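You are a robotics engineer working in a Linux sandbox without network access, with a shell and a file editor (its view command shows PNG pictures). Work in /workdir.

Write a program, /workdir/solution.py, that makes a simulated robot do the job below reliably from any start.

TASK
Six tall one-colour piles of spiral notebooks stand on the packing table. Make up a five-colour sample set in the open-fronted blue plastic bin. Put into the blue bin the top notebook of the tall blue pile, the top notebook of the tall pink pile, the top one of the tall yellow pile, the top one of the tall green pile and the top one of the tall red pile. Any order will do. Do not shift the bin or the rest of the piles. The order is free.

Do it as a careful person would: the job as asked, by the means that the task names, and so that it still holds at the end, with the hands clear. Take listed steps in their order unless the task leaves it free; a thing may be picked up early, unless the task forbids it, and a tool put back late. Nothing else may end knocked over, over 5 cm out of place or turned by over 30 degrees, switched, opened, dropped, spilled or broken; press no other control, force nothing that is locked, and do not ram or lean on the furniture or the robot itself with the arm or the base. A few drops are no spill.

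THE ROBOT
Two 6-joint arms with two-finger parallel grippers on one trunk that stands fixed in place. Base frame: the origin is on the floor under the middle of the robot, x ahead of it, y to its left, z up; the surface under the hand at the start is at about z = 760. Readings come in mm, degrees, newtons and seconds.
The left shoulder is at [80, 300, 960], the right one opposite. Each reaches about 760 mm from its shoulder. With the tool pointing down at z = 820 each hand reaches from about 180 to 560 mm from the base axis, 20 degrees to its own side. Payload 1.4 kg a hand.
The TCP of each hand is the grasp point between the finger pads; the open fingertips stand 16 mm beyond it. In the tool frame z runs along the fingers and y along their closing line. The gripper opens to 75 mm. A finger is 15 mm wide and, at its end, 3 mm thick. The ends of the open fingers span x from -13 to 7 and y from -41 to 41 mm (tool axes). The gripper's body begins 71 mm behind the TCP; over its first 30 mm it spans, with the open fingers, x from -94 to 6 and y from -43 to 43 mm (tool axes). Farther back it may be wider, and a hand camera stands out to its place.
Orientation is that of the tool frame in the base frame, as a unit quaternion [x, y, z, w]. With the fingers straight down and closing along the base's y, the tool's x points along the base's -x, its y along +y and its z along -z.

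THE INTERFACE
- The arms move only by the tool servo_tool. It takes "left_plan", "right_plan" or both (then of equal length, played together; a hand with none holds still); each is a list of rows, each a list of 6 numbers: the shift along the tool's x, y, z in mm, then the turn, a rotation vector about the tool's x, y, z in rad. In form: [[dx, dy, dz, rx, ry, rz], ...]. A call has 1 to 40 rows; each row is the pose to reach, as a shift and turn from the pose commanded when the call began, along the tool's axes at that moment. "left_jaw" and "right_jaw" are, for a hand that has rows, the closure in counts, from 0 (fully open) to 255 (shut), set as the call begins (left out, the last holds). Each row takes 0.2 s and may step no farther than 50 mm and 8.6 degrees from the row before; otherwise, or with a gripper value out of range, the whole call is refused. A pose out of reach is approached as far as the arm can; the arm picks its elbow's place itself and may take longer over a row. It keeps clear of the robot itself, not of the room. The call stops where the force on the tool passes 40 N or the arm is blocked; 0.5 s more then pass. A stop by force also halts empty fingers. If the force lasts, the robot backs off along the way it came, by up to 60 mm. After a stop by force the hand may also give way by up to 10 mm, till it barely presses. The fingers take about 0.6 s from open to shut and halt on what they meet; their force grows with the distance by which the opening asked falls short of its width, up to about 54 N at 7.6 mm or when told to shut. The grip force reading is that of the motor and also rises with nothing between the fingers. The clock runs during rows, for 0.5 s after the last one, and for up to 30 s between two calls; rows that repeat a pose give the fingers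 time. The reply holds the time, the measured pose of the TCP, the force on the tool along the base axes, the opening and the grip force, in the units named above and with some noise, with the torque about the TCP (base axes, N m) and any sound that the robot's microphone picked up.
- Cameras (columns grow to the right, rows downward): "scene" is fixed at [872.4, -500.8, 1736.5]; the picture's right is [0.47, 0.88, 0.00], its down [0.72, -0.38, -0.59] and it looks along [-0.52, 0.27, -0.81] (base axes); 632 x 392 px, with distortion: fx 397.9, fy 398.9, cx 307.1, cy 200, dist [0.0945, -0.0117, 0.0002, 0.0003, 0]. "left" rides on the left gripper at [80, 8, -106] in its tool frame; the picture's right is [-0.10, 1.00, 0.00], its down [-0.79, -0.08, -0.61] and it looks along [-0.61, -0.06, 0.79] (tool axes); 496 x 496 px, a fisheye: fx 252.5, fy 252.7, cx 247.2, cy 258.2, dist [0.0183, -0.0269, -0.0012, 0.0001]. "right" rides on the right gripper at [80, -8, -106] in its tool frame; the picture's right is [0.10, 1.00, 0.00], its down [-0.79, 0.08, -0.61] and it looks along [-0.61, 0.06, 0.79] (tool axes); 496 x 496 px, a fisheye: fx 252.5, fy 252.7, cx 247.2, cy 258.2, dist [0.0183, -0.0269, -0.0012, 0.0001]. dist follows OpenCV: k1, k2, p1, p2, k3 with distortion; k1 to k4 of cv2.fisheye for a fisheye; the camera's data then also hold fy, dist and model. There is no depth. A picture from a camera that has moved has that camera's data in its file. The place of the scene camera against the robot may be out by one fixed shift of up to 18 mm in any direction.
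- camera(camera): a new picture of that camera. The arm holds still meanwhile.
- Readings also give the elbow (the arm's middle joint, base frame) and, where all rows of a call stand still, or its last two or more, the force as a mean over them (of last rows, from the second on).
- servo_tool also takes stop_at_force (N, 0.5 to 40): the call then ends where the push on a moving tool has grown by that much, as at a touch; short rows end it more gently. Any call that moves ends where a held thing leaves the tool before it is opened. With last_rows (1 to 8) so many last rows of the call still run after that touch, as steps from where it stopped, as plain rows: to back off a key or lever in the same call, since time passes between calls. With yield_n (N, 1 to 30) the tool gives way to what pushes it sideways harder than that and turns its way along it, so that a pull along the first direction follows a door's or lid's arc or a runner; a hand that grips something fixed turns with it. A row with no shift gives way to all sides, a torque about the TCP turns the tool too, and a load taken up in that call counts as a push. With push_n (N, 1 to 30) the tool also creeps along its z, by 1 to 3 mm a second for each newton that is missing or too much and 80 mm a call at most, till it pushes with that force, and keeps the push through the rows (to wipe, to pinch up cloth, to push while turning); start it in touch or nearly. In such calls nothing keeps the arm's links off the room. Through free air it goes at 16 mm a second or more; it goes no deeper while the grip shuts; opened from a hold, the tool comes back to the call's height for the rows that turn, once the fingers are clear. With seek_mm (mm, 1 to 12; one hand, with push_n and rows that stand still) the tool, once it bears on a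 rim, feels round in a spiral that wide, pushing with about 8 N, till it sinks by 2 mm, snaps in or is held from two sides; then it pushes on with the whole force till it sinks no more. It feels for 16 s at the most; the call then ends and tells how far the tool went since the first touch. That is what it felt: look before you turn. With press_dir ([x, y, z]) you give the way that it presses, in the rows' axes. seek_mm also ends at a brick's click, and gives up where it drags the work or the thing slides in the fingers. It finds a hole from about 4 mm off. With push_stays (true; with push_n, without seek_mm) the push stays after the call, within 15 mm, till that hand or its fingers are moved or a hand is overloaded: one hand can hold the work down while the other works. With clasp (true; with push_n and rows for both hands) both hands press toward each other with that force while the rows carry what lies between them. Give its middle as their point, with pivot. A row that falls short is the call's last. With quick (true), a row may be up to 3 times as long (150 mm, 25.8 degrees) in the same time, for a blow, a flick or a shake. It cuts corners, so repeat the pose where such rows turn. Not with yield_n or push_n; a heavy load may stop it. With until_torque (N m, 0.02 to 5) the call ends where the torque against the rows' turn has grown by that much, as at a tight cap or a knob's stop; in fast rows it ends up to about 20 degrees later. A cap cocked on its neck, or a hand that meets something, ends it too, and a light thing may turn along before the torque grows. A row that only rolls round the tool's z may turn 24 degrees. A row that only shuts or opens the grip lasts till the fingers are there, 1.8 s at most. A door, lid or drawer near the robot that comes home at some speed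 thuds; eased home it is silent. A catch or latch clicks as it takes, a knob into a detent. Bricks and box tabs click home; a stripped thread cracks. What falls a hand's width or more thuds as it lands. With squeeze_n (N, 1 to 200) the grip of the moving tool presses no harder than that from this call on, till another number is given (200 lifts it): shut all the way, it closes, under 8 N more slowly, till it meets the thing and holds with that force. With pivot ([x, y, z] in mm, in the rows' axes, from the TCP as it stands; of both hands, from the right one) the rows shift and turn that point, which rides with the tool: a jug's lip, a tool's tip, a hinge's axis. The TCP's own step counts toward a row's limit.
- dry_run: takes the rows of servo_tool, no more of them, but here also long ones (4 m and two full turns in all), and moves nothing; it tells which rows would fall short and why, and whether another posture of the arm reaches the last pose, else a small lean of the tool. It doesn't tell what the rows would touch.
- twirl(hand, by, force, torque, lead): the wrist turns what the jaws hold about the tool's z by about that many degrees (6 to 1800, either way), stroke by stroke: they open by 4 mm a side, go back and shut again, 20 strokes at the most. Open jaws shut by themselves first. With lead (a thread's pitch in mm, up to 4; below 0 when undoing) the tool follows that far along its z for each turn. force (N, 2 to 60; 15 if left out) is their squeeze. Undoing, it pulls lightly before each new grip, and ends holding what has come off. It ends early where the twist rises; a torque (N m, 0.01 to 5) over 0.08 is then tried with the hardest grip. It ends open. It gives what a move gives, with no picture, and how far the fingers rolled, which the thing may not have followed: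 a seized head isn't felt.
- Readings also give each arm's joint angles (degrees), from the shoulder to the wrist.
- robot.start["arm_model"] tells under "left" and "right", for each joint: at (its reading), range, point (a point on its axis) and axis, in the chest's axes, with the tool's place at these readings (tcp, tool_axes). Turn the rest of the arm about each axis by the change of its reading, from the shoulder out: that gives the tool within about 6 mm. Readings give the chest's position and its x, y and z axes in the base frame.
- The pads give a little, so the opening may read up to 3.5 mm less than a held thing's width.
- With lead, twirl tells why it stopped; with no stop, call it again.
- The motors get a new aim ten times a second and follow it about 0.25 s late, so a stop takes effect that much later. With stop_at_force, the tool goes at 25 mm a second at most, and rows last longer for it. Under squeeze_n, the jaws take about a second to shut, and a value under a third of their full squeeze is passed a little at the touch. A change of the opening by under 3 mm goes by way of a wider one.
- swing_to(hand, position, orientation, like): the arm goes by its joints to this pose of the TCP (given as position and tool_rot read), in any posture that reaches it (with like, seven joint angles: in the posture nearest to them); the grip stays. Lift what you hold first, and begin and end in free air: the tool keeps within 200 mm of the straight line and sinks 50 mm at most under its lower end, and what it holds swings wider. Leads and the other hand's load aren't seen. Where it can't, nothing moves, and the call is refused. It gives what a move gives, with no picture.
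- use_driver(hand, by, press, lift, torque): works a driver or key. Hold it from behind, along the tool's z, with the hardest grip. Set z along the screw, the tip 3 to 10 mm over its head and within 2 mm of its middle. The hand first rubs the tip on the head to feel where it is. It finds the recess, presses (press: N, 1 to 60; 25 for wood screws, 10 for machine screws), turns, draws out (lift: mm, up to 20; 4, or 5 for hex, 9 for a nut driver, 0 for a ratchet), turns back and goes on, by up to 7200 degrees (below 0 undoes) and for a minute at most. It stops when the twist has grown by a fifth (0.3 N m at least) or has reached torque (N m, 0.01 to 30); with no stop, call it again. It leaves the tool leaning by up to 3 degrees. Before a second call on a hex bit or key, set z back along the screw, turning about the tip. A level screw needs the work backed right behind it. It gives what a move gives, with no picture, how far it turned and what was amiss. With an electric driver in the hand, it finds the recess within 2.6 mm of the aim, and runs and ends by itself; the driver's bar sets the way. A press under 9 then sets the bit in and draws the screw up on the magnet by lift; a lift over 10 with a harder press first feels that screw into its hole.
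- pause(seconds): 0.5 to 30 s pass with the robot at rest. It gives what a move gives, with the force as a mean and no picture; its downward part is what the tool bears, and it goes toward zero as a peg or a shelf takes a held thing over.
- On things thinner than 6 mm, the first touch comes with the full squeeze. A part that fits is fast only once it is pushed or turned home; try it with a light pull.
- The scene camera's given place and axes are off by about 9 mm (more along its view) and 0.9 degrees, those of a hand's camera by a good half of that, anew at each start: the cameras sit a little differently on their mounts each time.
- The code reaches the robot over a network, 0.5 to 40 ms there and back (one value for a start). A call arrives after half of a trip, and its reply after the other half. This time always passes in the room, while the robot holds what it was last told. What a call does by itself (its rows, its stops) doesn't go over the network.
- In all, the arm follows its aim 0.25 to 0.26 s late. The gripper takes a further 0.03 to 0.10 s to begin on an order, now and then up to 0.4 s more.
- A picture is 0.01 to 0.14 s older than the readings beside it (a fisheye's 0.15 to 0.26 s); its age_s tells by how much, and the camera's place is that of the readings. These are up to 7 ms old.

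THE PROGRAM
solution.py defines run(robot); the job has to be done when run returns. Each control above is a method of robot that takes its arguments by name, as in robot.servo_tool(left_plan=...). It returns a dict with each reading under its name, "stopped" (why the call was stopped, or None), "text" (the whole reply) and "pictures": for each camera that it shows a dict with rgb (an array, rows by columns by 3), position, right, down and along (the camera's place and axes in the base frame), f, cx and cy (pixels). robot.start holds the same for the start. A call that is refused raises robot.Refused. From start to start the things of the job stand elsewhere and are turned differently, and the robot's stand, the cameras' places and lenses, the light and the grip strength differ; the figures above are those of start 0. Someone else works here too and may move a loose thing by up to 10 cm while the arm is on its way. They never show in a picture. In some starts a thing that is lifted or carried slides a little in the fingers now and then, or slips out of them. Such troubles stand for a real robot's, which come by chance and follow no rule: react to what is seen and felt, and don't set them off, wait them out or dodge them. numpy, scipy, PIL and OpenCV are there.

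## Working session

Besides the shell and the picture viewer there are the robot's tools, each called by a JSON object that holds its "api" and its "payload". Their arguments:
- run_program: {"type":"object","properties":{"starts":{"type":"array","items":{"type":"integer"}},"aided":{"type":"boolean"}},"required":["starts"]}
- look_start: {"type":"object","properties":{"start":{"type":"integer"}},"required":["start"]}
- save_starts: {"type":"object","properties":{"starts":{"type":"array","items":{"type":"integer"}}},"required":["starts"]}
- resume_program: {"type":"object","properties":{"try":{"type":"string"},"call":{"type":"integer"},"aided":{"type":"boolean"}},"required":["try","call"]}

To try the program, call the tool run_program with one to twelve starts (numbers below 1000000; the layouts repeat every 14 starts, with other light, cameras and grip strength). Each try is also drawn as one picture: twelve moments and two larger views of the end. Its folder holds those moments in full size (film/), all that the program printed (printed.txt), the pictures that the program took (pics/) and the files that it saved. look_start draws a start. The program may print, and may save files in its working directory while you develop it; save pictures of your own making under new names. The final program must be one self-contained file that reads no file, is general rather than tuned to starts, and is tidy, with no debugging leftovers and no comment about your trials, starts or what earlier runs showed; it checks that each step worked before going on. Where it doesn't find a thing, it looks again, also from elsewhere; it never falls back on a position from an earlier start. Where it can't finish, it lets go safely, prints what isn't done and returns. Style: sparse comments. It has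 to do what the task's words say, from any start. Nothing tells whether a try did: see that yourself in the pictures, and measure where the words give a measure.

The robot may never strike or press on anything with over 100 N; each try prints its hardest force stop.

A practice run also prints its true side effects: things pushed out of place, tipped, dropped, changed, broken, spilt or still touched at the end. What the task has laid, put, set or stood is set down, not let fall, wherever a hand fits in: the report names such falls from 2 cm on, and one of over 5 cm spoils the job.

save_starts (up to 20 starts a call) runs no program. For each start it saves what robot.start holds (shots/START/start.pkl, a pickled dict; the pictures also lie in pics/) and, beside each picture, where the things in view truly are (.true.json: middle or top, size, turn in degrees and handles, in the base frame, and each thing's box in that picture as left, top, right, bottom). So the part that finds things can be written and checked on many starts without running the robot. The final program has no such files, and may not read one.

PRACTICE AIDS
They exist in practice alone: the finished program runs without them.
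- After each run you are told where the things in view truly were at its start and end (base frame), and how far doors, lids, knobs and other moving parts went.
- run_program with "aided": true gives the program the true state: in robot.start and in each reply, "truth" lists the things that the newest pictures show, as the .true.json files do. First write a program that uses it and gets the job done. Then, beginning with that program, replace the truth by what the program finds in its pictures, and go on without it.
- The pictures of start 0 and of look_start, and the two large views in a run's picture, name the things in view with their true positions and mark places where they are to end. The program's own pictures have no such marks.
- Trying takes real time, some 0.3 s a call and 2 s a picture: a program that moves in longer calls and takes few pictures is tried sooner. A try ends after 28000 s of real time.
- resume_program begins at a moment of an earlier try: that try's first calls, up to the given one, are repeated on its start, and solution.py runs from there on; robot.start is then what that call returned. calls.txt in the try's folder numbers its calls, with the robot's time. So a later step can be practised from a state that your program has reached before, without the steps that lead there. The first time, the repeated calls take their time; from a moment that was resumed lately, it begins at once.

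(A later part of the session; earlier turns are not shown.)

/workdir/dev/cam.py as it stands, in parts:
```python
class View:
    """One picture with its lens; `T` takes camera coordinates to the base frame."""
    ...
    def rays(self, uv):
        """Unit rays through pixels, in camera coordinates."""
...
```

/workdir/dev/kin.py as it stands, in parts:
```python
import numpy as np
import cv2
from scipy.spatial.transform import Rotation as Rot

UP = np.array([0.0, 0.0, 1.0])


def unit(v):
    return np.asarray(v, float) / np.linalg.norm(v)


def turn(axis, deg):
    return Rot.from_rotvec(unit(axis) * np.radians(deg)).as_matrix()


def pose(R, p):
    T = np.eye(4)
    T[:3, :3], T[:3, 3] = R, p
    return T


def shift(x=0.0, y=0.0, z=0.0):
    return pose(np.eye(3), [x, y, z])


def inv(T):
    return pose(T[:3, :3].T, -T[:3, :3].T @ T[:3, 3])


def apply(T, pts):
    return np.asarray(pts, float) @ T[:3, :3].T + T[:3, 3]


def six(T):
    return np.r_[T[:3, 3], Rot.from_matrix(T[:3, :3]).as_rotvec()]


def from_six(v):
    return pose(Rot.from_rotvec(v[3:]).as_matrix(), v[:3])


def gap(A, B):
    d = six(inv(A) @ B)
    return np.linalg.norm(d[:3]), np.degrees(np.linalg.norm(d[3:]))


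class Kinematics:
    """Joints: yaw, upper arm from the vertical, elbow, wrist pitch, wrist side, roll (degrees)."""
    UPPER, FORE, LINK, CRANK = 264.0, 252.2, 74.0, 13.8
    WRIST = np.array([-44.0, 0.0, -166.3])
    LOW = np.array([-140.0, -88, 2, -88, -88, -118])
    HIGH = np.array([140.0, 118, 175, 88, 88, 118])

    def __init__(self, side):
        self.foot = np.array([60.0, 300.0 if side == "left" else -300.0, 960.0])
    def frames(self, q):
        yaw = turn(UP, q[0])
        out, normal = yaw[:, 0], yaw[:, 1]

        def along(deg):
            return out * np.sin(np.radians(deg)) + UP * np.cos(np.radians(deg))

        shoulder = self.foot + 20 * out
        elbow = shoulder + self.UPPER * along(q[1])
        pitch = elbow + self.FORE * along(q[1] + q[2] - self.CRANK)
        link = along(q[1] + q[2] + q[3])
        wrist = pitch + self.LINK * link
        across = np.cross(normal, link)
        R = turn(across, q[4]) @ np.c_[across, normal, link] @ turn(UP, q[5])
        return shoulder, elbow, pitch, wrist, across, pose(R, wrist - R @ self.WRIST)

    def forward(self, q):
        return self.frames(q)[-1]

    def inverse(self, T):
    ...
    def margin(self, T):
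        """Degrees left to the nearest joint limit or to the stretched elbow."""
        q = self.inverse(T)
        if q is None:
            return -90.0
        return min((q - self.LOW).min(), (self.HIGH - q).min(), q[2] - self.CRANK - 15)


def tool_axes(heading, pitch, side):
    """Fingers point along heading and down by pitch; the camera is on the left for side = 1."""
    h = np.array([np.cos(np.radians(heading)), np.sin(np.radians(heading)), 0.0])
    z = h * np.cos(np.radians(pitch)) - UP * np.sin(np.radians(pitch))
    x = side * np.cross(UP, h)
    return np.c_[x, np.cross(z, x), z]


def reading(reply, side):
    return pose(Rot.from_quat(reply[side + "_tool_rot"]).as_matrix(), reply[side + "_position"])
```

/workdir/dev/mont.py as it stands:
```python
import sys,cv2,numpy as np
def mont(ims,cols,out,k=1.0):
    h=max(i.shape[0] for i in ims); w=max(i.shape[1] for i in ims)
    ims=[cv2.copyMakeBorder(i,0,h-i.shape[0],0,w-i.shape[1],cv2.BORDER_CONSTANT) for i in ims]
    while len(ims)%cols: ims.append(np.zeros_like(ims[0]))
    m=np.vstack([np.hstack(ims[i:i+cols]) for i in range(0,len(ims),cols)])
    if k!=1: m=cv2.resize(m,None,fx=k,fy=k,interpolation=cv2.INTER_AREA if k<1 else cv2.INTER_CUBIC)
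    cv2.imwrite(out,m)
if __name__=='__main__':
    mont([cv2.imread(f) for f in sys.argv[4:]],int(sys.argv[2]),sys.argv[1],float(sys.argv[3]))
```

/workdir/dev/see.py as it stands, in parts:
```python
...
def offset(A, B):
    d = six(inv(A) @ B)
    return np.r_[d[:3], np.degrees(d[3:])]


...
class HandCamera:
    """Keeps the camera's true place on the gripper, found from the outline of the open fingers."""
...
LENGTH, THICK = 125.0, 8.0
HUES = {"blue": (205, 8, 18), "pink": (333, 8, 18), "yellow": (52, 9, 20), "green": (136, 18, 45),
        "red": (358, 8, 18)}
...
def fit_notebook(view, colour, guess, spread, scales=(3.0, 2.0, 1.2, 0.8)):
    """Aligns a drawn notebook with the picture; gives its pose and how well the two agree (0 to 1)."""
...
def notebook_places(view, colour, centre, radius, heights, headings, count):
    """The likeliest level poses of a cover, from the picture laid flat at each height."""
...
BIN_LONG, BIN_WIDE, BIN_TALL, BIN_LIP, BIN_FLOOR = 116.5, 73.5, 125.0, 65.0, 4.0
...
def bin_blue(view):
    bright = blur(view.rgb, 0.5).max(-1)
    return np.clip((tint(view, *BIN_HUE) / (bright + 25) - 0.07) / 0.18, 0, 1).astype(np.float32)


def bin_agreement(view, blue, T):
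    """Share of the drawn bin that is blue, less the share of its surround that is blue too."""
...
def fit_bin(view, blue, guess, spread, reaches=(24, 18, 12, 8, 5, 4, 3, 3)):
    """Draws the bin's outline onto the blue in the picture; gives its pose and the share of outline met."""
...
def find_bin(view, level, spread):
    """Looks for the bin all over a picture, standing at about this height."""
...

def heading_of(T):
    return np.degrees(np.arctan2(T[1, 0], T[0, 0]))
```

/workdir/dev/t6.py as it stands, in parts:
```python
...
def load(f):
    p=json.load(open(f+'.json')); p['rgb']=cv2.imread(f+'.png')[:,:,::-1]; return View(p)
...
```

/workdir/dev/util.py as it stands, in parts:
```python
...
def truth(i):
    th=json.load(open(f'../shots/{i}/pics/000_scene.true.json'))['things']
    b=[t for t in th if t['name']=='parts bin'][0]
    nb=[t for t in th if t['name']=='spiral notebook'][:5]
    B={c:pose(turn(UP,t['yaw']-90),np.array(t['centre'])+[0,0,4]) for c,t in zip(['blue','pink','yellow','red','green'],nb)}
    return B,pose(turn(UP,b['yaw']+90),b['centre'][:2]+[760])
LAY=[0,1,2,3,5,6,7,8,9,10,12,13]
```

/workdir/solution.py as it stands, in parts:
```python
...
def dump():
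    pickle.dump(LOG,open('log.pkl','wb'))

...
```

View /workdir/tmp/a.png

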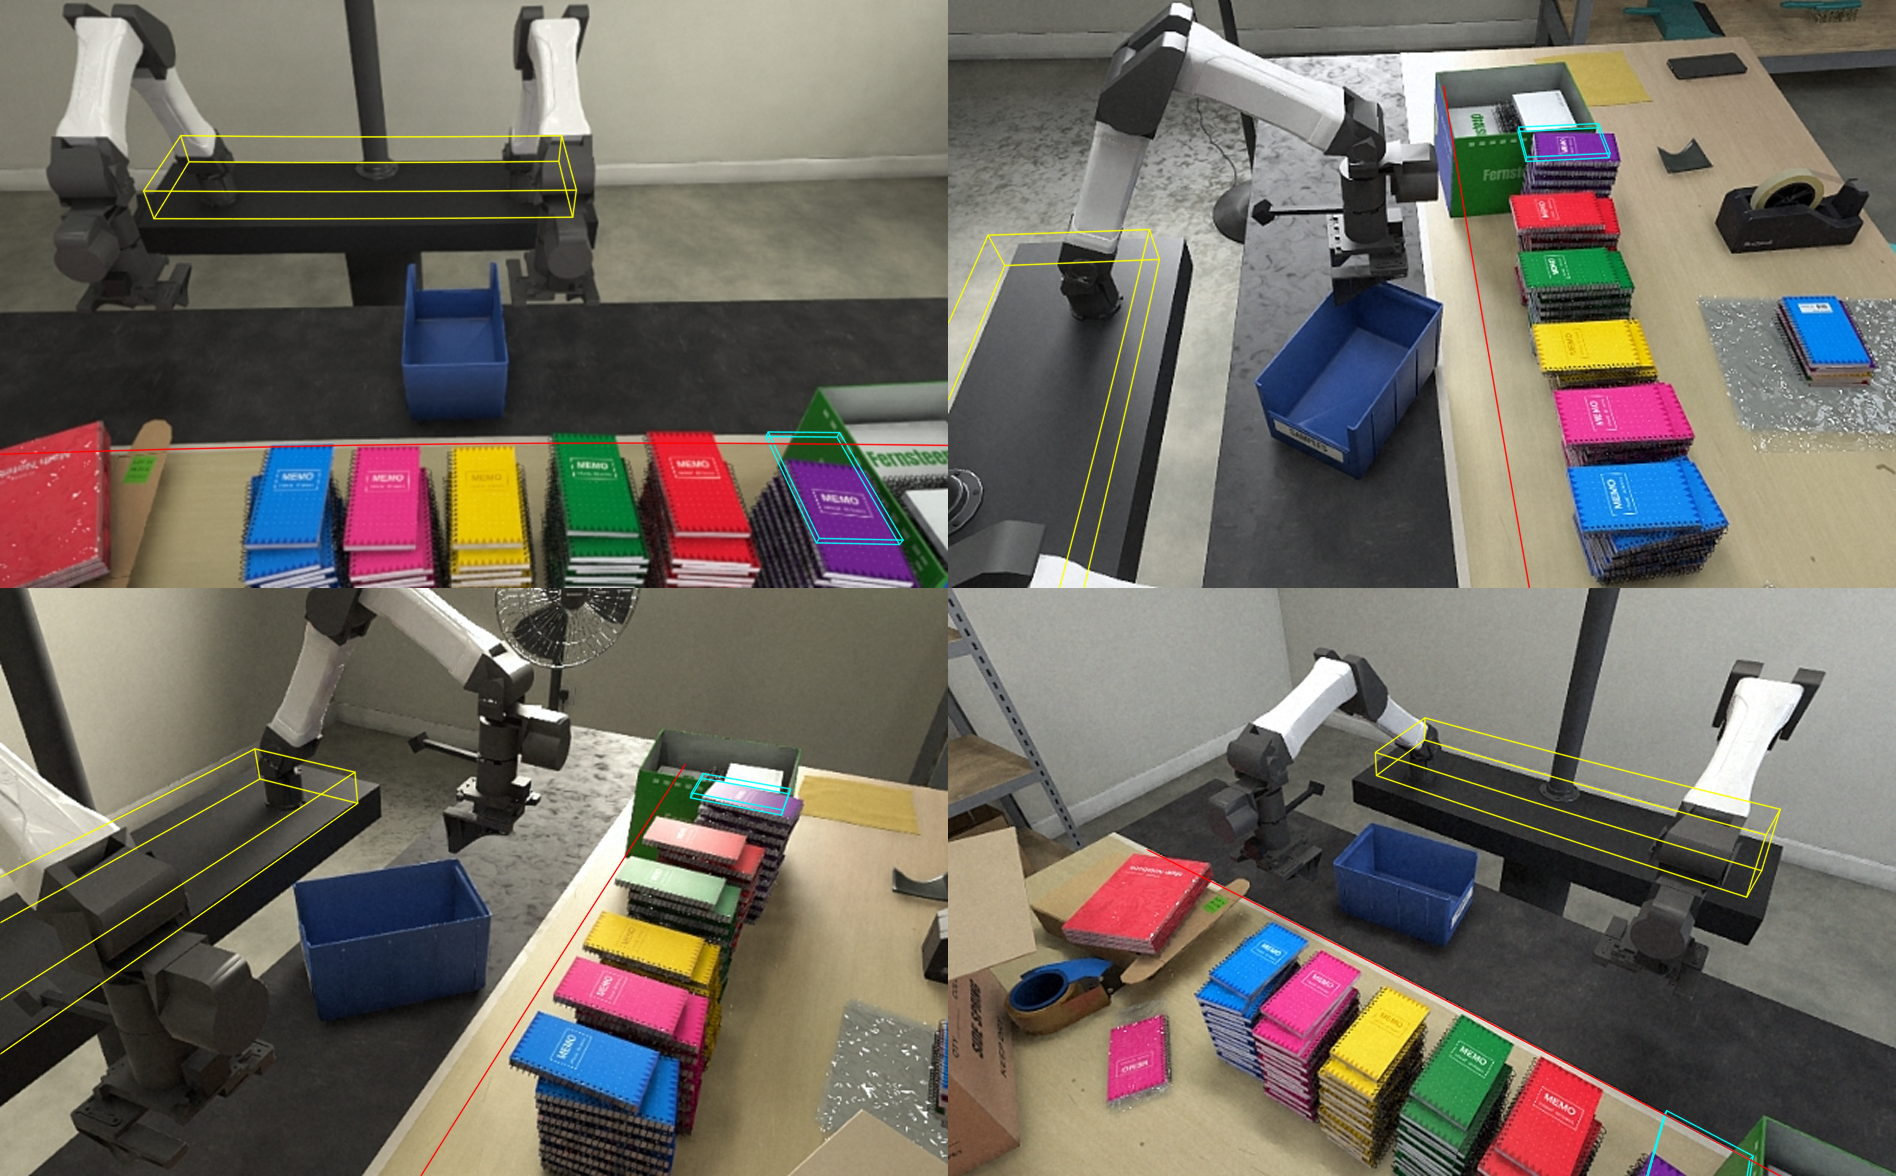

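```bash
cd /workdir/dev; python3 - <<'E'
exec(open('kin.py').read()+open('cam.py').read()+open('see.py').read()+open('util.py').read())
V={i:View(pickle.load(open(f'../shots/{i}/start.pkl','rb'))['pictures']['scene']) for i in (6,8)}
def tri(a,b):
    A=np.zeros((3,3)); r=np.zeros(3)
    for v,uv in ((V[6],np.array(a)-[948,0]),(V[8],np.array(b)-[0,588])):
        d=v.rays(uv/1.5)[0]@v.T[:3,:3].T; P=np.eye(3)-np.outer(d,d); A+=P; r+=P@v.T[:3,3]
    return np.linalg.solve(A,r)
print('beam top',tri((1186,237),(381,787)),'bottom',tri((1192,262),(381,818)))
print('green near top',tri((1446,113),(634,768)),'far',tri((1436,72),(660,731)),'bottom',tri((1450,215),(628,858)))
print('purple',tri((1532,160),(708,806)),tri((1530,133),(714,783)))
print('red',tri((1510,224),(641,840)),tri((1513,196),(648,818)))
E
```

```text
beam top [167.7 406.8 876.9] bottom [160.8 415.3 813.2]
green near top [564.6 606.3 925.5] far [564.8 731.7 936.9] bottom [579.5 556.9 766.1]
purple [698.2 508.9 915.1] [696.7 542.  940.4]
red [639.1 356.3 919. ] [641.9 378.4 947.4]
```

```bash
cd /workdir/dev; python3 - <<'E'
s=open('kin.py').read()
s=s.replace('''import numpy as np
import cv2
from scipy.spatial.transform import Rotation as Rot

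UP = np.array([0.0, 0.0, 1.0])
''','''"""Pinches the top notebook of five piles by its overhanging end and lays each one into the blue bin."""
from collections import namedtuple
from itertools import product

import cv2
import numpy as np
from scipy.spatial.transform import Rotation as Rot

AHEAD, LEFT, UP = np.eye(3)
''')
s=s.replace("return Rot.from_rotvec(unit(axis) * np.radians(deg)).as_matrix()","return cv2.Rodrigues(unit(axis) * np.radians(deg))[0]")
s=s.replace("return pose(Rot.from_rotvec(v[3:]).as_matrix(), v[:3])","return pose(cv2.Rodrigues(np.array(v[3:], float))[0], v[:3])")
s=s.replace('''def pose(R, p):
''','''def cross(a, b):
    return np.array([a[1] * b[2] - a[2] * b[1], a[2] * b[0] - a[0] * b[2], a[0] * b[1] - a[1] * b[0]])


def pose(R, p):
''').replace('np.cross(','cross(')
s=s.replace('''def inv(T):''','''def spin(axis, deg, about=(0.0, 0.0, 0.0)):
    R = turn(axis, deg)
    return pose(R, about - R @ about)


def inv(T):''')
s=s.replace('''class Kinematics:''','''def between(A, B, share):
    return A @ from_six(six(inv(A) @ B) * share)


def heading_of(T):
    return np.degrees(np.arctan2(T[1, 0], T[0, 0]))


def levelled(T):
    return pose(turn(UP, heading_of(T)), T[:3, 3])


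class Kinematics:''')
s=s.replace("np.c_[across, normal, link]","np.array([across, normal, link]).T")
a=s.index('def tool_axes'); b=s.index('def reading')
open('old_tool_axes.py','w').write(s[a:b])
s=s[:a]+s[b:]
open('kin.py','w').write(s)
s=open('see.py').read()
s=s[:s.index('\n\ndef heading_of')]
open('see.py','w').write(s)
E
cat > plan.py <<'E'


BENCH, TABLE = 760.0, 825.0
PINCH_DEPTH, FINGER_TRAVEL, LAYER = 15.5, 33.5, 10.0
NEAR_EDGE, FAR_END = np.array([-62.5, 0.0, -THICK]), np.array([62.5, 0.0, -THICK / 2])
BOOK_BALLS = np.array([(x, y, -4, 5) for x in (-58, -20, 20, 58) for y in (-37, 0, 37)], float)
CHEST = (np.eye(4), np.array([-150.0, -420, 0]), np.array([175.0, 420, 885]))

# side: 1 with the camera away from the spiral; pitch: fingers against the cover; skew: fingers within its plane.
Grasp = namedtuple("Grasp", "side pitch skew")
# way: 1 with the foot toward the bin's back wall; swerve: off the bin's axis; face: 1 with the cover up.
Lean = namedtuple("Lean", "way swerve pitch face")
Pick = namedtuple("Pick", "above before edge under shut lifted away")
Place = namedtuple("Place", "hover low down lay out lying")


def hand_balls(opening):
    y = opening / 2
    finger = np.array([(3, y + 2, 13, 3), (-8, y + 2, 13, 3), (0, y + 4, -5, 5), (-20, y + 4, -5, 5),
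                       (-2, y + 8, -25, 8), (-35, y + 8, -25, 8), (-5, y + 15, -50, 13), (-45, y + 15, -50, 13)])
    body = [(x, v, z, 10) for x in (-84, -57, -31, -4) for v in (-33, 0, 33) for z in (-81, -95)]
    behind = [(-44, 0, -115, 37), (-44, 0, -166, 42), (80, 0, -106, 26), (48, 0, -122, 15), (15, 0, -135, 15)]
    return np.vstack([finger, finger * [1, -1, 1, 1], body, behind])


OPEN_HAND, SHUT_HAND = hand_balls(75), hand_balls(THICK)


def carried(T, balls):
    return np.column_stack([apply(T, balls[:, :3]), balls[:, 3]])


def room(kin, tools, balls, boxes):
    """The least distance in mm from the hand and wrist to any box over these tool poses."""
    every = []
    for T in tools:
        q = kin.inverse(T)
        if q is None:
            return -90.0
        _, elbow, pitch, wrist, across, _ = kin.frames(q)
        joints = [pitch, 0.75 * pitch + 0.25 * elbow, wrist - 35 * across, wrist - 70 * across]
        every += [carried(T, balls), np.column_stack([joints, [42, 38, 38, 38]])]
    every, least = np.vstack(every), np.inf
    for frame, low, high in boxes:
        p = apply(inv(frame), every[:, :3])
        d = np.maximum(low - p, p - high)
        least = min(least, (np.linalg.norm(np.maximum(d, 0), axis=1) + np.minimum(d.max(1), 0) - every[:, 3]).min())
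    return least


def bin_block(bin_, spare):
    return bin_, np.array([-118 - spare, -75 - spare, -50]), np.array([118 + spare, 75 + spare, BIN_TALL])


def bin_sides(bin_):
    spans = [((-118, 69.5, -50), (150, 130, BIN_TALL)), ((-118, -130, -50), (150, -69.5, BIN_TALL)),
             ((111, -75, -50), (170, 75, BIN_TALL)), ((99, -75, 105), (170, 75, BIN_TALL)),
             ((-135, -75, -50), (-110, 75, BIN_LIP))]
    return [(bin_, np.array(low), np.array(high)) for low, high in spans]


def table_boxes(books):
    """Keep-out boxes for the piles, for the table under them and for whatever stands beyond the row's ends."""
    books = [levelled(T) for T in books]
    boxes = [(T, np.array([-62.5, -45, -300]), np.array([100, 55, 2])) for T in books]
    order = sorted(books, key=lambda T: apply(inv(books[0]), T[:3, 3])[1])
    for T, s in ((order[0], -1), (order[-1], 1)):
        for near, beside, top in ((-55, 75, 30), (-165, 185, 30)):
            ends = sorted([s * beside, s * 600])
            boxes.append((T, np.array([near, ends[0], -300]), np.array([200, ends[1], top])))
    middle = order[len(order) // 2]
    return boxes + [(middle, np.array([-165, -900, -300]), np.array([600, 900, TABLE - middle[2, 3]]))]


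def hold(grasp):
    """The tool in the frame of the notebook that it holds."""
    R = turn(UP, grasp.skew) @ np.array([grasp.side * LEFT, grasp.side * UP, AHEAD]).T
    lead = max(R[0] @ corner for corner in ((6, 0, 16), (-10, 0, 16)))
    at_edge = np.array([-62.5, 4 + 20 * grasp.side, -THICK / 2])
    return pose(R, at_edge + R[:, 2] * (PINCH_DEPTH - lead) / R[0, 2])


def pick_poses(book, grasp):
    """The lower finger goes under the overhang, tips the notebook up about its far edge and pinches it."""
    tipped, grip = spin(LEFT, grasp.pitch, NEAR_EDGE), hold(grasp)
    under = shift(0, 0, -5) @ tipped @ shift(0, 0, FINGER_TRAVEL) @ grip
    raised = np.radians(grasp.pitch + 4)
    shut = shift(LENGTH * (1 - np.cos(raised)), 0, LENGTH * np.sin(raised)) @ tipped @ grip
    return Pick(*[book @ T for T in (shift(-50, 0, 80) @ under, shift(-38, 0, 0) @ under, shift(-20, 0, 0) @ under,
                                     under, shut, shift(-8, 0, 22) @ shut, shift(-60, 0, 55) @ shut)])


def pick_cost(kin, book, grasp, boxes):
    poses = pick_poses(book, grasp)
    reach = min(kin.margin(T) for T in poses)
    if reach < 2:
        return np.inf
    space = min(room(kin, [poses.above, poses.before], OPEN_HAND, boxes),
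                room(kin, [poses.under], OPEN_HAND[OPEN_HAND[:, 2] < -20], boxes))
    return np.inf if space < 0 else 0.5 * max(0, 12 - reach) + 0.4 * max(0, 15 - space)


def place_poses(kin, bin_, stack, grip, lean, boxes):
    """Stands the notebook on its far end in the bin, then lets its near end down on the lower finger.

    `stack` holds the notebooks that lie there, in the bin's frame. Gives the poses and a cost.
    """
    course = spin(UP, (0 if lean.way > 0 else 180) + lean.swerve)
    flip = spin(AHEAD, 0 if lean.face > 0 else 180)
    ahead = (76 if lean.way > 0 else 80) - 0.7 * abs(lean.swerve)
    level = BIN_FLOOR + LAYER * len(stack)
    if stack:
        ahead = min(ahead, lean.way * stack[-1][0, 3] + 52)
    body = apply(flip @ grip, [-44, 0, -86])[1]
    aside = np.clip(-lean.way * body, -8, 8) * max(0, 1 - abs(lean.swerve) / 15)
    lying = shift(lean.way * (ahead - 62.5), aside, level) @ course
    foot = bin_ @ lying @ shift(62.5, 0, 0)

    def leaning(pitch, height):
        return foot @ shift(0, 0, height + 4) @ spin(LEFT, pitch) @ flip @ shift(*-FAR_END) @ grip

    down, low = leaning(lean.pitch, 2), leaning(lean.pitch, 35)
    hovers = [shift(*-15 * foot[:3, 0]) @ leaning(lean.pitch - flatter, BIN_TALL - level + 22)
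              for flatter in (0, 8, 16, 24, 32)]
    reach = min(kin.margin(down), kin.margin(low))
    if reach < 2:
        return None, np.inf
    hover = max(hovers, key=lambda T: min(kin.margin(T), 12))
    entry = [between(hover, low, share) for share in (0, 0.25, 0.5, 0.75, 1)] + [down]
    reach = min(reach, *[kin.margin(T) for T in entry[:4]])
    if reach < 2:
        return None, np.inf
    boxes = boxes + bin_sides(bin_)
    space = min(room(kin, entry, np.vstack([SHUT_HAND, carried(inv(grip), BOOK_BALLS)]), boxes),
                room(kin, [down @ shift(0, 0, 8)], OPEN_HAND, boxes))
    if space < 3:
        return None, np.inf

    axis, across, normal = (foot @ spin(LEFT, lean.pitch))[:3, :3].T
    to_middle = np.clip(-apply(inv(bin_) @ down, [-44, 0, -86])[1] * lean.way, -22, 22)

    def near_end(pitch):
        return (foot @ spin(LEFT, pitch))[:3, 0] * -LENGTH

    lay, out, drop = [], [shift(*-25 * axis) @ down, hover], near_end(lean.pitch - 15)[2]
    for i, pitch in enumerate(np.arange(lean.pitch - 20, 7, -5)):
        end = near_end(pitch)
        overlap = np.clip((end[2] - 14) / -axis[2], 6, 22)
        move = end - near_end(lean.pitch) + FINGER_TRAVEL * normal + (overlap - PINCH_DEPTH) * axis
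        T = shift(*move + across * to_middle * min(1, (i + 1) / 3)) @ down
        free = shift(*-(overlap + 14) * axis) @ T
        risen = shift(0, 0, max(10, bin_[2, 3] + BIN_TALL + 15 - free[2, 3])) @ free
        if min(kin.margin(P) for P in (T, free, risen)) < 2 or room(kin, [T, free, risen], OPEN_HAND, boxes) < 9:
            break
        lay, out, drop = lay + [T], [free, risen, hover], end[2]
    cost = 0.5 * max(0, 12 - reach) + 0.6 * max(0, 14 - space) + 0.06 * drop
    return Place(hover, low, down, lay, out, lying @ shift(0, 0, 6) @ flip @ shift(0, 0, 4)), cost


GRASPS = sorted((0.2 * abs(pitch - 25) + 0.15 * abs(skew) + 0.003 * skew ** 2, Grasp(side, pitch, skew))
                for side, pitch, skew in product((1, -1), (15, 20, 25, 30, 35), (0, 10, -10, 20, -20, 30, -30)))
LEANS = sorted((0.15 * abs(swerve) + 0.06 * abs(pitch - 58) + 3 * (face < 0), Lean(way, swerve, pitch, face))
               for way, swerve, pitch, face in product((1, -1), (0, 8, -8, 16, -16, 24, -24),
                                                       (42, 50, 58, 66, 74, 82), (1, -1)))


def best_place(kin, bin_, stack, grip, boxes, limit=np.inf):
    best = None, None, limit
    for base, lean in LEANS:
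        if base >= best[2]:
            break
        poses, cost = place_poses(kin, bin_, stack, grip, lean, boxes)
        if base + cost < best[2]:
            best = lean, poses, base + cost
    return best


def route(kin, start, goal, balls, boxes):
    """A path through joint space, arched as much as it takes to stay clear."""
    a, b = kin.inverse(start), kin.inverse(goal)
    if a is None or b is None:
        return None
    needed = min(25, room(kin, [start, goal], balls, boxes) - 2)
    for arch in (0, 5, 10, 16, 24, 32):
        def joints(share):
            q = a + (b - a) * share + np.sin(np.pi * share) * np.array([0, -arch, 0, 0, 0, 0])
            return np.clip(q, kin.LOW + 1, kin.HIGH - 1)

        path = [kin.forward(joints(share)) for share in np.linspace(0, 1, 25)]
        if room(kin, path, balls, boxes) >= needed:
            steps = np.array([gap(A, B) for A, B in zip(path, path[1:])]).max(0)
            rows = int(np.ceil(1.5 * 24 * max(steps[0] / 42, steps[1] / 7.5))) + 1
            t = np.arange(1, rows + 1) / rows
            return [kin.forward(joints(share)) for share in t * t * (3 - 2 * t)]
    return None
E
cat > t11.py <<'E'
exec(open('kin.py').read()+open('cam.py').read()+open('see.py').read()+open('plan.py').read()+open('util.py').read())
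import time
K={s:Kinematics(s) for s in ('left','right')}
def choose(book,bin_,stack,boxes):
    best=None,np.inf; memo={}
    for base,g in GRASPS:
        for s,k in K.items():
            if base>=best[1]: return best
            c=base+pick_cost(k,book,g,boxes+[bin_block(bin_,20)])
            if c>=best[1]: continue
            key=(s,g.side,g.skew)
            if key not in memo: memo[key]=best_place(k,bin_,stack,hold(g),boxes,best[1]-base)
            lean,P,pc=memo[key]
            if P and c+pc<best[1]: best=(s,g,lean,P,c-base),c+pc
    return best
if __name__=='__main__':
  for i in LAY:
    B,b=truth(i); stack=[]; boxes=table_boxes(B.values())+[CHEST]
    for c in ['blue','pink','yellow','green','red']:
        t=time.time(); p,cost=choose(B[c],b,stack,boxes)
        if p is None: print(i,c,'NONE',time.time()-t); continue
        s,g,lean,P,pc=p; stack.append(P.lying); k=K[s]
        r=route(k,pick_poses(B[c],g).away,P.hover,np.vstack([SHUT_HAND,carried(inv(hold(g)),BOOK_BALLS)]),boxes+[bin_block(b,20)])
        print(i,c,s,tuple(g),tuple(lean),'cost %.1f pick %.1f'%(cost,pc),'lay',len(P.lay),'end',lean.pitch-15-5*len(P.lay),P.lying[:3,3],r and len(r),'%.1fs'%(time.time()-t))
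E
python3 t11.py
```

```text
0 blue right (1, 30, 0) (-1, -8, 58, 1) cost 6.8 pick 0.0 lay 1 end 38 [-11.9  -3.7  14. ] 34 0.8s
0 pink right (-1, 25, 0) (-1, -8, 58, -1) cost 8.8 pick 0.0 lay 1 end 38 [-1.4 -3.7 16. ] 37 0.9s
0 yellow right (-1, 25, 0) (-1, -8, 66, -1) cost 9.6 pick 0.0 lay 2 end 41 [ 9.1 -3.7 26. ] 39 0.9s
0 green right (-1, 25, 0) (-1, -8, 58, -1) cost 9.3 pick 0.0 lay 0 end 43 [19.6 -3.7 36. ] 38 0.8s
0 red right (-1, 15, 10) (-1, 0, 58, -1) cost 11.4 pick 0.0 lay 1 end 38 [30.1 -8.  46. ] 41 0.9s
1 blue right (1, 25, 0) (-1, 0, 74, 1) cost 4.0 pick 0.0 lay 7 end 24 [-17.5  -8.   14. ] 23 0.8s
1 pink right (1, 25, 0) (-1, 0, 74, 1) cost 4.0 pick 0.0 lay 7 end 24 [-7. -8. 24.] 22 1.0s
1 yellow left (-1, 25, 0) (1, 0, 74, 1) cost 2.1 pick 0.0 lay 10 end 9 [-17.5  -8.   34. ] 21 0.2s
1 green left (-1, 25, 0) (1, 0, 58, 1) cost 2.3 pick 0.0 lay 5 end 18 [-28.  -8.  44.] 21 0.3s
1 red left (-1, 25, 0) (1, 0, 58, 1) cost 2.3 pick 0.0 lay 5 end 18 [-38.5  -8.   54. ] 21 0.3s
2 blue right (-1, 25, 10) (1, 16, 58, 1) cost 9.3 pick 0.0 lay 2 end 33 [ 2.3  0.  14. ] 28 1.1s
2 pink right (-1, 25, 10) (1, 16, 58, 1) cost 8.7 pick 0.0 lay 3 end 28 [-8.2  0.  24. ] 22 0.8s
2 yellow right (-1, 25, 10) (1, 16, 58, 1) cost 8.1 pick 0.0 lay 4 end 23 [-18.7   0.   34. ] 18 0.6s
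2 green right (-1, 25, 20) (1, 8, 58, 1) cost 8.6 pick 0.0 lay 4 end 23 [-29.2   2.2  44. ] 16 0.6s
2 red right (-1, 25, 20) (1, 16, 58, 1) cost 9.9 pick 0.0 lay 5 end 18 [-39.7   0.   54. ] 14 0.7s
3 blue right (-1, 25, 0) (1, 8, 58, 1) cost 4.1 pick 0.0 lay 4 end 23 [ 7.9 -3.7 14. ] 13 0.8s
3 pink left (1, 25, 0) (1, 0, 74, 1) cost 2.1 pick 0.0 lay 10 end 9 [-2.6  8.  24. ] 15 0.3s
3 yellow left (-1, 25, 0) (1, 0, 66, 1) cost 1.9 pick 0.0 lay 8 end 11 [-13.1  -8.   34. ] 13 0.3s
3 green left (-1, 25, 0) (1, 0, 58, 1) cost 1.7 pick 0.0 lay 6 end 13 [-23.6  -8.   44. ] 14 0.3s
3 red left (-1, 25, 0) (1, 0, 58, 1) cost 1.7 pick 0.0 lay 6 end 13 [-34.1  -8.   54. ] 19 0.3s
5 blue right (-1, 20, 0) (1, 8, 50, 1) cost 5.8 pick 0.0 lay 2 end 25 [ 7.9 -3.7 14. ] 13 1.1s
5 pink left (1, 25, 0) (1, 0, 74, 1) cost 2.1 pick 0.0 lay 10 end 9 [-2.6  8.  24. ] 15 0.5s
5 yellow left (1, 25, 0) (1, 0, 66, 1) cost 1.9 pick 0.0 lay 8 end 11 [-13.1   8.   34. ] 13 0.3s
5 green left (1, 25, 0) (1, 0, 58, 1) cost 1.7 pick 0.0 lay 6 end 13 [-23.6   8.   44. ] 13 0.3s
5 red left (1, 25, 0) (1, 0, 58, 1) cost 1.7 pick 0.0 lay 6 end 13 [-34.1   8.   54. ] 18 0.3s
6 blue right (-1, 25, 0) (1, 0, 58, 1) cost 2.9 pick 0.0 lay 4 end 23 [13.5 -8.  14. ] 14 0.5s
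6 pink right (1, 25, 0) (1, 0, 58, 1) cost 3.3 pick 0.9 lay 5 end 18 [ 3.  8. 24.] 14 0.7s
6 yellow left (1, 25, 0) (1, -8, 58, 1) cost 4.1 pick 0.0 lay 4 end 23 [-7.5  3.7 34. ] 16 0.6s
6 green left (1, 25, -10) (1, 0, 58, 1) cost 3.5 pick 0.0 lay 6 end 13 [-18.    4.2  44. ] 18 0.5s
6 red left (1, 25, -10) (1, 0, 58, 1) cost 3.5 pick 0.0 lay 6 end 13 [-28.5   4.2  54. ] 19 0.7s
7 blue left (1, 25, 0) (-1, -8, 58, 1) cost 6.4 pick 0.6 lay 1 end 38 [-11.9  -3.7  14. ] 22 2.1s
7 pink left (-1, 25, 0) (-1, 0, 82, 1) cost 4.2 pick 0.0 lay 9 end 22 [-1.4  8.  24. ] 15 1.1s
7 yellow left (-1, 25, 0) (-1, 0, 58, 1) cost 5.1 pick 0.0 lay 0 end 43 [ 9.1  8.  34. ] 12 1.3s
7 green left (-1, 25, 0) (-1, 0, 58, 1) cost 5.1 pick 0.0 lay 0 end 43 [19.6  8.  44. ] 11 1.3s
7 red left (-1, 25, 0) (-1, 0, 58, 1) cost 4.6 pick 0.0 lay 1 end 38 [30.1  8.  54. ] 11 1.1s
8 blue right (-1, 25, 0) (1, 0, 58, 1) cost 2.9 pick 0.0 lay 4 end 23 [13.5 -8.  14. ] 13 0.6s
8 pink right (1, 25, 0) (1, 0, 58, 1) cost 3.3 pick 0.9 lay 5 end 18 [ 3.  8. 24.] 13 0.9s
8 yellow left (1, 35, -10) (1, 0, 58, 1) cost 8.5 pick 1.8 lay 4 end 23 [-7.5  4.2 34. ] 14 1.7s
8 green left (1, 25, -10) (1, 0, 58, 1) cost 3.5 pick 0.0 lay 6 end 13 [-18.    4.2  44. ] 17 0.7s
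8 red left (1, 25, -10) (1, 0, 58, 1) cost 3.5 pick 0.0 lay 6 end 13 [-28.5   4.2  54. ] 19 0.7s
9 blue right (1, 25, 0) (-1, 0, 74, 1) cost 4.0 pick 0.0 lay 7 end 24 [-17.5  -8.   14. ] 20 0.8s
9 pink right (1, 25, 0) (-1, 0, 74, 1) cost 4.0 pick 0.0 lay 7 end 24 [-7. -8. 24.] 20 0.9s
9 yellow left (-1, 25, 0) (1, 0, 74, 1) cost 2.1 pick 0.0 lay 10 end 9 [-17.5  -8.   34. ] 23 0.2s
9 green left (-1, 25, 0) (1, 0, 58, 1) cost 2.3 pick 0.0 lay 5 end 18 [-28.  -8.  44.] 23 0.3s
9 red left (-1, 25, 0) (1, 0, 58, 1) cost 2.3 pick 0.0 lay 5 end 18 [-38.5  -8.   54. ] 23 0.3s
10 blue right (-1, 25, 0) (-1, 0, 74, 1) cost 4.0 pick 0.0 lay 7 end 24 [-17.5   8.   14. ] 18 0.9s
10 pink right (-1, 25, 0) (-1, 0, 74, 1) cost 4.0 pick 0.0 lay 7 end 24 [-7.  8. 24.] 18 0.7s
10 yellow right (-1, 25, 0) (-1, 0, 58, 1) cost 4.6 pick 0.0 lay 1 end 38 [ 3.5  8.  34. ] 17 0.7s
10 green right (-1, 25, 0) (-1, 0, 66, 1) cost 4.9 pick 0.0 lay 3 end 36 [14.  8. 44.] 17 0.6s
10 red right (-1, 15, 10) (-1, 0, 58, 1) cost 8.4 pick 0.0 lay 1 end 38 [24.5  8.  54. ] 19 0.7s
12 blue right (1, 25, 0) (-1, 0, 74, 1) cost 4.0 pick 0.0 lay 7 end 24 [-17.5  -8.   14. ] 23 0.7s
12 pink right (1, 25, 0) (-1, 0, 74, 1) cost 4.4 pick 0.0 lay 7 end 24 [-7. -8. 24.] 24 1.0s
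12 yellow left (-1, 25, 0) (1, 0, 58, 1) cost 2.3 pick 0.0 lay 5 end 18 [-17.5  -8.   34. ] 20 0.4s
12 green left (-1, 25, 0) (1, 0, 58, 1) cost 2.3 pick 0.0 lay 5 end 18 [-28.  -8.  44.] 20 0.3s
12 red left (-1, 25, 0) (1, 0, 58, 1) cost 2.3 pick 0.0 lay 5 end 18 [-38.5  -8.   54. ] 20 0.3s
13 blue right (-1, 25, 0) (1, 8, 50, 1) cost 4.8 pick 0.0 lay 2 end 25 [ 7.9 -3.7 14. ] 23 0.3s
13 pink right (-1, 25, 10) (1, 0, 58, 1) cost 5.3 pick 0.0 lay 3 end 28 [-2.6 -8.  24. ] 19 0.4s
13 yellow right (-1, 25, 10) (1, 0, 58, 1) cost 4.7 pick 0.0 lay 4 end 23 [-13.1  -8.   34. ] 16 0.3s
13 green right (-1, 25, 10) (1, 0, 58, 1) cost 3.5 pick 0.0 lay 6 end 13 [-23.6  -8.   44. ] 15 0.2s
13 red right (-1, 15, 20) (1, 0, 58, 1) cost 8.5 pick 0.0 lay 5 end 18 [-34.1   4.6  54. ] 14 0.4s
```

```bash
cd /workdir/dev; cat > arm.py <<'E'


class Setback(Exception):
    """A step did not work out."""


class Arm:
    """Follows `aim`, the commanded pose, and `now`, the measured one; the soft joints keep the two apart."""

    def __init__(self, robot, side):
        self.robot, self.side, self.kin = robot, side, Kinematics(side)
        self.note(robot.start)
        self.aim = self.now
        self.camera = HandCamera(robot.start["pictures"][side], self.now)
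        self.camera.view(robot.start["pictures"][side], self.now, self.opening)
        self.rest = self.kin.forward(np.array([30 if side == "left" else -30, -5, 95, 60, 0, 0]))

    def note(self, reply):
        self.now, self.opening = reading(reply, self.side), reply[self.side + "_finger_gap"]

    def holds(self):
        return 5.5 < self.opening < 11

    def play(self, poses, jaw=None):
        for first in range(0, len(poses), 40):
            part = poses[first:first + 40]
            order = {self.side + "_plan": [six(inv(self.aim) @ T).tolist() for T in part]}
            if jaw is not None:
                order[self.side + "_jaw"] = jaw
            reply = self.robot.servo_tool(**order)
            self.note(reply)
            self.aim = self.now if reply["stopped"] or gap(part[-1], self.now)[0] > 45 else part[-1]
            if reply["stopped"]:
                raise Setback(f"the {self.side} arm stopped: {reply['stopped']}")

    def grip(self, jaw, rows=4):
        self.play([self.aim] * rows, jaw)

    def glide(self, *goals, step=20.0):
        """Straight lines through the goals, allowing for the present lag."""
        twist, lag = self.aim[:3, :3] @ self.now[:3, :3].T, self.aim[:3, 3] - self.now[:3, 3]
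        path = [self.aim]
        for goal in goals:
            start, end = path[-1], pose(twist @ goal[:3, :3], goal[:3, 3] + lag)
            far, angle = gap(start, end)
            rows = int(max(far / step, angle / 5)) + 1
            path += [between(start, end, (i + 1) / rows) for i in range(rows)]
        self.play(path[1:] + path[-1:])

    def settle(self, goal, within, step=20.0):
        for _ in range(5):
            far, angle = gap(self.now, goal)
            if far < within and angle < within:
                return
            self.glide(goal, step=step)
        if gap(self.now, goal)[0] > within + 6:
            raise Setback(f"the {self.side} arm does not get where it should")

    def travel(self, goal, balls, boxes):
        path = route(self.kin, self.aim, goal, balls, boxes)
        if path is None:
            self.glide(shift(0, 0, 40) @ self.now)
            path = route(self.kin, self.aim, goal, balls, boxes)
        if path is None:
            raise Setback(f"the {self.side} arm has no clear way")
        self.play(path + path[-1:])

    def look(self):
        picture = self.robot.camera(camera=self.side)["pictures"][self.side]
        self.now = View(picture).T @ inv(self.camera.given)
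        return self.camera.view(picture, self.now, self.opening)
E
cat > job.py <<'E'


PILE_TOP = 910.0


def side_by_side(A, B):
    x, y, _ = apply(inv(A), B[:3, 3])
    return 70 < abs(y) < 560 and abs(x) < 25 + 0.12 * abs(y) and gap(levelled(A), levelled(B))[1] < 21


def pile_candidates(view):
    """For each colour the likely top notebooks, best first; those that stand in one row count more."""
    found = {c: notebook_places(view, c, (550, 0), 700, [PILE_TOP], range(-90, 91, 10), 3) for c in HUES}

    def merit(colour, score, T):
        beside = [max([s for s, other in found[c] if side_by_side(T, other)], default=0) for c in HUES if c != colour]
        return score + 0.3 * sum(beside)

    return {c: sorted([(merit(c, s, T), T) for s, T in found[c]], key=lambda f: -f[0]) for c in HUES}


def notebook_near(view, colour, guess, radius):
    x, y, z = guess[:3, 3]
    headings = heading_of(guess) + np.array([-10, 0, 10])
    places = notebook_places(view, colour, (x, y), radius, z + np.array([-28, -14, 0, 14, 28]), headings, 3)
    fits = [fit_notebook(view, colour, T, [30, 30, 30, 5, 5, 10]) for _, T in places]
    return max(fits, key=lambda fit: fit[1], default=(guess, 0.0))


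def standing(bin_):
    return pose(turn(UP, heading_of(bin_)), [bin_[0, 3], bin_[1, 3], BENCH])


class Job:
    def __init__(self, robot):
        self.robot = robot
        self.arms = [Arm(robot, "left"), Arm(robot, "right")]
        self.active = None
        self.bin, self.books, self.stack = None, {}, []

    def scene(self):
        return View(self.robot.camera(camera="scene")["pictures"]["scene"])

    def boxes(self):
        return table_boxes(self.books.values()) + [CHEST]

    def travel(self, arm, goal, grip=None):
        if self.active not in (None, arm):
            self.travel(self.active, self.active.rest)
        self.active = arm
        balls = OPEN_HAND if grip is None else np.vstack([SHUT_HAND, carried(inv(grip), BOOK_BALLS)])
        arm.travel(goal, balls, self.boxes() + [bin_block(self.bin, 20)])

    def survey(self):
        view = View(self.robot.start["pictures"]["scene"])
        self.bin = standing(find_bin(view, BENCH, [60, 60, 10, 1, 1, 40])[0])
        self.candidates = pile_candidates(view)
        self.books = {c: f[0][1] for c, f in self.candidates.items() if f and f[0][0] > 0.75}
        for arm in self.arms:
            arm.glide(shift(0, 0, 90) @ arm.now)
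            self.travel(arm, arm.rest)
            self.active = None

    def choose(self, book):
        """The arm and grasp that suit both this notebook and the bin best."""
        boxes, places = self.boxes(), {}
        best, least = None, np.inf
        for (base, grasp), arm in product(GRASPS, self.arms):
            base += 1.5 * (self.active not in (None, arm))
            if base >= least:
                continue
            cost = base + pick_cost(arm.kin, book, grasp, boxes + [bin_block(self.bin, 20)])
            key = arm, grasp.side, grasp.skew
            if cost < least and key not in places:
                places[key] = best_place(arm.kin, self.bin, self.stack, hold(grasp), boxes, least - base)
            if cost < least and places[key][0] and cost + places[key][2] < least:
                best, least = (arm, grasp), cost + places[key][2]
        if best is None:
            raise Setback("no arm reaches both the notebook and the bin")
        return best

    def approach(self, colour):
        for _ in range(3):
            guess = self.books[colour]
            arm, grasp = self.choose(guess)
            self.travel(arm, pick_poses(guess, grasp).above)
            view = arm.look()
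            book, score = notebook_near(view, colour, guess, 60)
            note("above", colour, arm.side, grasp, score, offset(guess, book))
            if score < 0.5:
                raise Setback("the notebook is not where it seemed to be")
            self.books[colour] = levelled(book)
            for other in HUES.keys() - self.books.keys():
                T, score = notebook_near(view, other, levelled(book), 250)
                note("other", other, score, T[:3, 3])
                if score > 0.55 and side_by_side(book, T):
                    self.books[other] = levelled(T)
            if gap(guess, book)[0] < 50 and pick_cost(arm.kin, book, grasp, [bin_block(self.bin, 10)]) < 7:
                return arm, grasp, book
        raise Setback("no steady view of the notebook")

    def pick(self, colour):
        arm, grasp, book = self.approach(colour)
        for stage, within in (("before", 4), ("edge", 2), ("under", 1.5)):
            goal = getattr(pick_poses(book, grasp), stage)
            arm.settle(goal, within, step=20 if stage == "before" else 8)
            seen, score = fit_notebook(arm.look(), colour, book, [10, 10, 10, 3, 3, 4])
            note(stage, score, offset(book, seen), offset(goal, arm.now))
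            if score < 0.55:
                raise Setback("lost sight of the notebook")
            book = seen
        poses = pick_poses(book, grasp)
        arm.settle(poses.under, 2, step=8)
        arm.settle(poses.shut, 3, step=8)
        arm.grip(255)
        note("gap", arm.opening)
        if not arm.holds():
            raise Setback("the pinch missed")
        arm.glide(poses.lifted, poses.away, step=15)
        held(arm, "away")
        return arm, hold(grasp)

    def see_bin(self, view, guess):
        blue = bin_blue(view)
        T, met = fit_bin(view, blue, guess, [30, 30, 12, 3, 3, 8])
        note("bin", met, bin_agreement(view, blue, T), offset(guess, T))
        return T

    def place(self, arm, grip, colour):
        lean, poses, _ = best_place(arm.kin, self.bin, self.stack, grip, self.boxes())
        note(lean, len(poses.lay))
        self.travel(arm, poses.hover, grip)
        bin_ = self.see_bin(arm.look(), self.bin)
        self.bin = standing(bin_)
        poses, cost = place_poses(arm.kin, bin_, self.stack, grip, lean, self.boxes())
        if poses is None:
            lean, poses, cost = best_place(arm.kin, bin_, self.stack, grip, self.boxes())
        note(lean, cost)
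        arm.settle(poses.hover, 6)
        arm.settle(poses.low, 5)
        bin_ = self.see_bin(arm.look(), bin_)
        poses = place_poses(arm.kin, bin_, self.stack, grip, lean, self.boxes())[0] or poses
        arm.settle(shift(0, 0, 12) @ poses.down, 3, step=10)
        arm.settle(poses.down, 3, step=6)
        held(arm, "down")
        arm.grip(200, 2)
        arm.glide(poses.down @ shift(0, 0, 8))
        arm.grip(0, 3)
        if poses.lay:
            arm.glide(*poses.lay, step=8)
            held(arm, "laid")
        arm.glide(*poses.out, step=15)
        view = arm.look()
        bin_ = self.see_bin(view, bin_)
        T, score = notebook_near(view, colour, bin_ @ poses.lying, 40)
        note("lying", score, offset(poses.lying, inv(bin_) @ T), poses.lying[:3, 3], len(poses.lay))
        self.stack.append(poses.lying)


def run(robot):
    job = Job(robot)
    job.survey()
    left = list(HUES)
    while left:
        colour = next(c for c in left if c in job.books)
        left.remove(colour)
        arm, grip = job.pick(colour)
        job.place(arm, grip, colour)
    job.travel(job.active, job.active.rest)
E
cat > dbg.py <<'E'


import pickle, traceback, time
np.set_printoptions(precision=1, suppress=True, linewidth=200)
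LOG = []
def note(*a):
    print(*[('%.2f' % x if isinstance(x, float) else tuple(x) if isinstance(x, tuple) else x) for x in a], flush=True)
def held(arm, tag):
    arm.look(); r = LOG[-1][1]
    for u in r.get('truth', []):
        if u['name'] == 'spiral notebook' and u['tilt'] > 10: note('  true', tag, u['centre'], u['tilt'], u['foot_top_z'], apply(inv(arm.now), u['centre']))
class Spy:
    def __init__(self, robot): self.robot, self.start, self.Refused = robot, robot.start, robot.Refused
    def servo_tool(self, **k):
        r = self.robot.servo_tool(**k); LOG.append(('move', {a: b for a, b in r.items() if a != 'pictures'}))
        for a in r:
            if 'reach' in a or 'sound' in a or 'heard' in a: note('!!', r['t'], a, r[a])
        if r['stopped']: note('!! STOP', r['t'], r['stopped'])
        return r
    def camera(self, **k):
        r = self.robot.camera(**k); LOG.append(('look', r))
        for u in r.get('truth', []):
            if u['name'] == 'parts bin':
                key = (u['centre'], u['yaw'])
                if key != getattr(self, 'bin', None): note('  true bin', key)
                self.bin = key
        return r
_run = run
def run(robot):
    try: _run(Spy(robot))
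    except Exception: traceback.print_exc(file=__import__('sys').stdout)
    pickle.dump([('start', robot.start)] + LOG, open('log.pkl', 'wb'))
E
cat > build.sh <<'E'
cd /workdir/dev
if [ "$1" = final ]; then cat kin.py cam.py see.py plan.py arm.py job.py | python3 strip.py > ../solution.py
else cat kin.py cam.py see.py plan.py arm.py job.py dbg.py > ../solution.py; fi
E
sh build.sh
cat > t12.py <<'E'
exec(open('../solution.py').read()+open('util.py').read())
for i in LAY:
    s=pickle.load(open(f'../shots/{i}/start.pkl','rb')); v=View(s['pictures']['scene']); B,Tb=truth(i); t=time.time()
    f=pile_candidates(v)
    print(i,' | '.join(c[0]+' '+' '.join('%.2f:%.0f/%.0f'%(a,*gap(b,B[c])) for a,b in f[c][:2]) for c in f),'%.1fs'%(time.time()-t))
E
python3 t12.py
```

```text
0 b 1.95:18/5 1.74:41/5 | p 1.93:18/5 1.69:44/5 | y 1.95:23/5 0.77:25/25 | g 1.97:20/5 0.65:17/35 | r 1.96:23/5 1.07:45/15 3.8s
1 b 1.97:16/0 1.78:25/0 | p 1.96:14/0 1.78:26/0 | y 1.96:13/0 1.85:21/0 | g 1.97:14/0 1.82:23/0 | r 1.91:21/0 0.64:789/20 3.8s
2 b 2.02:15/5 1.67:21/5 | p 2.00:12/5 1.62:18/5 | y 2.02:12/5 1.67:25/5 | g 2.02:22/5 1.70:16/5 | r 2.01:33/5 1.77:22/5 4.1s
3 b 1.79:10/0 1.53:29/0 | p 1.78:12/0 1.58:30/0 | y 1.79:11/0 1.60:27/0 | g 0.30:299/70 | r 1.77:44/0 1.49:51/10 3.9s
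5 b 2.06:12/0 1.71:35/0 | p 2.03:12/0 1.66:36/10 | y 2.08:15/0 1.87:32/0 | g 2.09:16/0 1.80:27/0 | r 2.09:25/0 1.79:32/0 3.9s
6 b 1.87:11/0 1.82:9/0 | p 1.87:11/0 1.85:8/0 | y 1.90:12/0 0.70:567/0 | g 1.87:17/0 1.71:17/10 | r 1.89:28/0 1.75:31/0 3.9s
7 b 1.91:24/0 0.69:462/90 | p 1.92:19/0 0.85:26/20 | y 1.93:25/0 0.54:24/30 | g 1.94:14/0 0.52:14/30 | r 1.94:19/0 0.75:676/70 4.1s
8 b 1.48:13/0 1.26:13/0 | p 1.45:13/0 1.33:13/0 | y 1.46:18/0 1.35:16/0 | g 0.60:304/80 0.35:298/80 | r 0.58:47/40 0.53:47/70 3.8s
9 b 1.84:3/0 0.74:343/90 | p 1.80:10/0 0.47:43/90 | y 1.85:14/0 0.76:589/80 | g 1.87:13/0 0.54:11/30 | r 1.80:25/0 1.72:31/0 3.7s
10 b 1.85:15/5 1.62:40/5 | p 1.78:15/5 1.56:44/15 | y 1.83:27/5 1.77:44/5 | g 1.88:14/5 1.62:35/5 | r 1.75:19/5 0.68:642/25 3.9s
12 b 2.02:13/0 1.76:43/0 | p 2.00:16/0 1.68:45/10 | y 2.01:21/0 1.88:42/0 | g 2.04:13/0 1.74:35/0 | r 2.02:19/0 0.69:680/70 3.8s
13 b 1.71:10/5 1.71:11/5 | p 1.72:11/5 1.71:11/5 | y 1.76:11/5 0.77:597/5 | g 1.76:16/5 0.54:268/75 | r 1.75:27/5 1.67:32/5 3.8s
```

```bash
cd /workdir/dev; sed -i 's/f\[0\]\[0\] > 0.75/f[0][0] > 1.0/' job.py; sh build.sh
```

```text
(no output)
```

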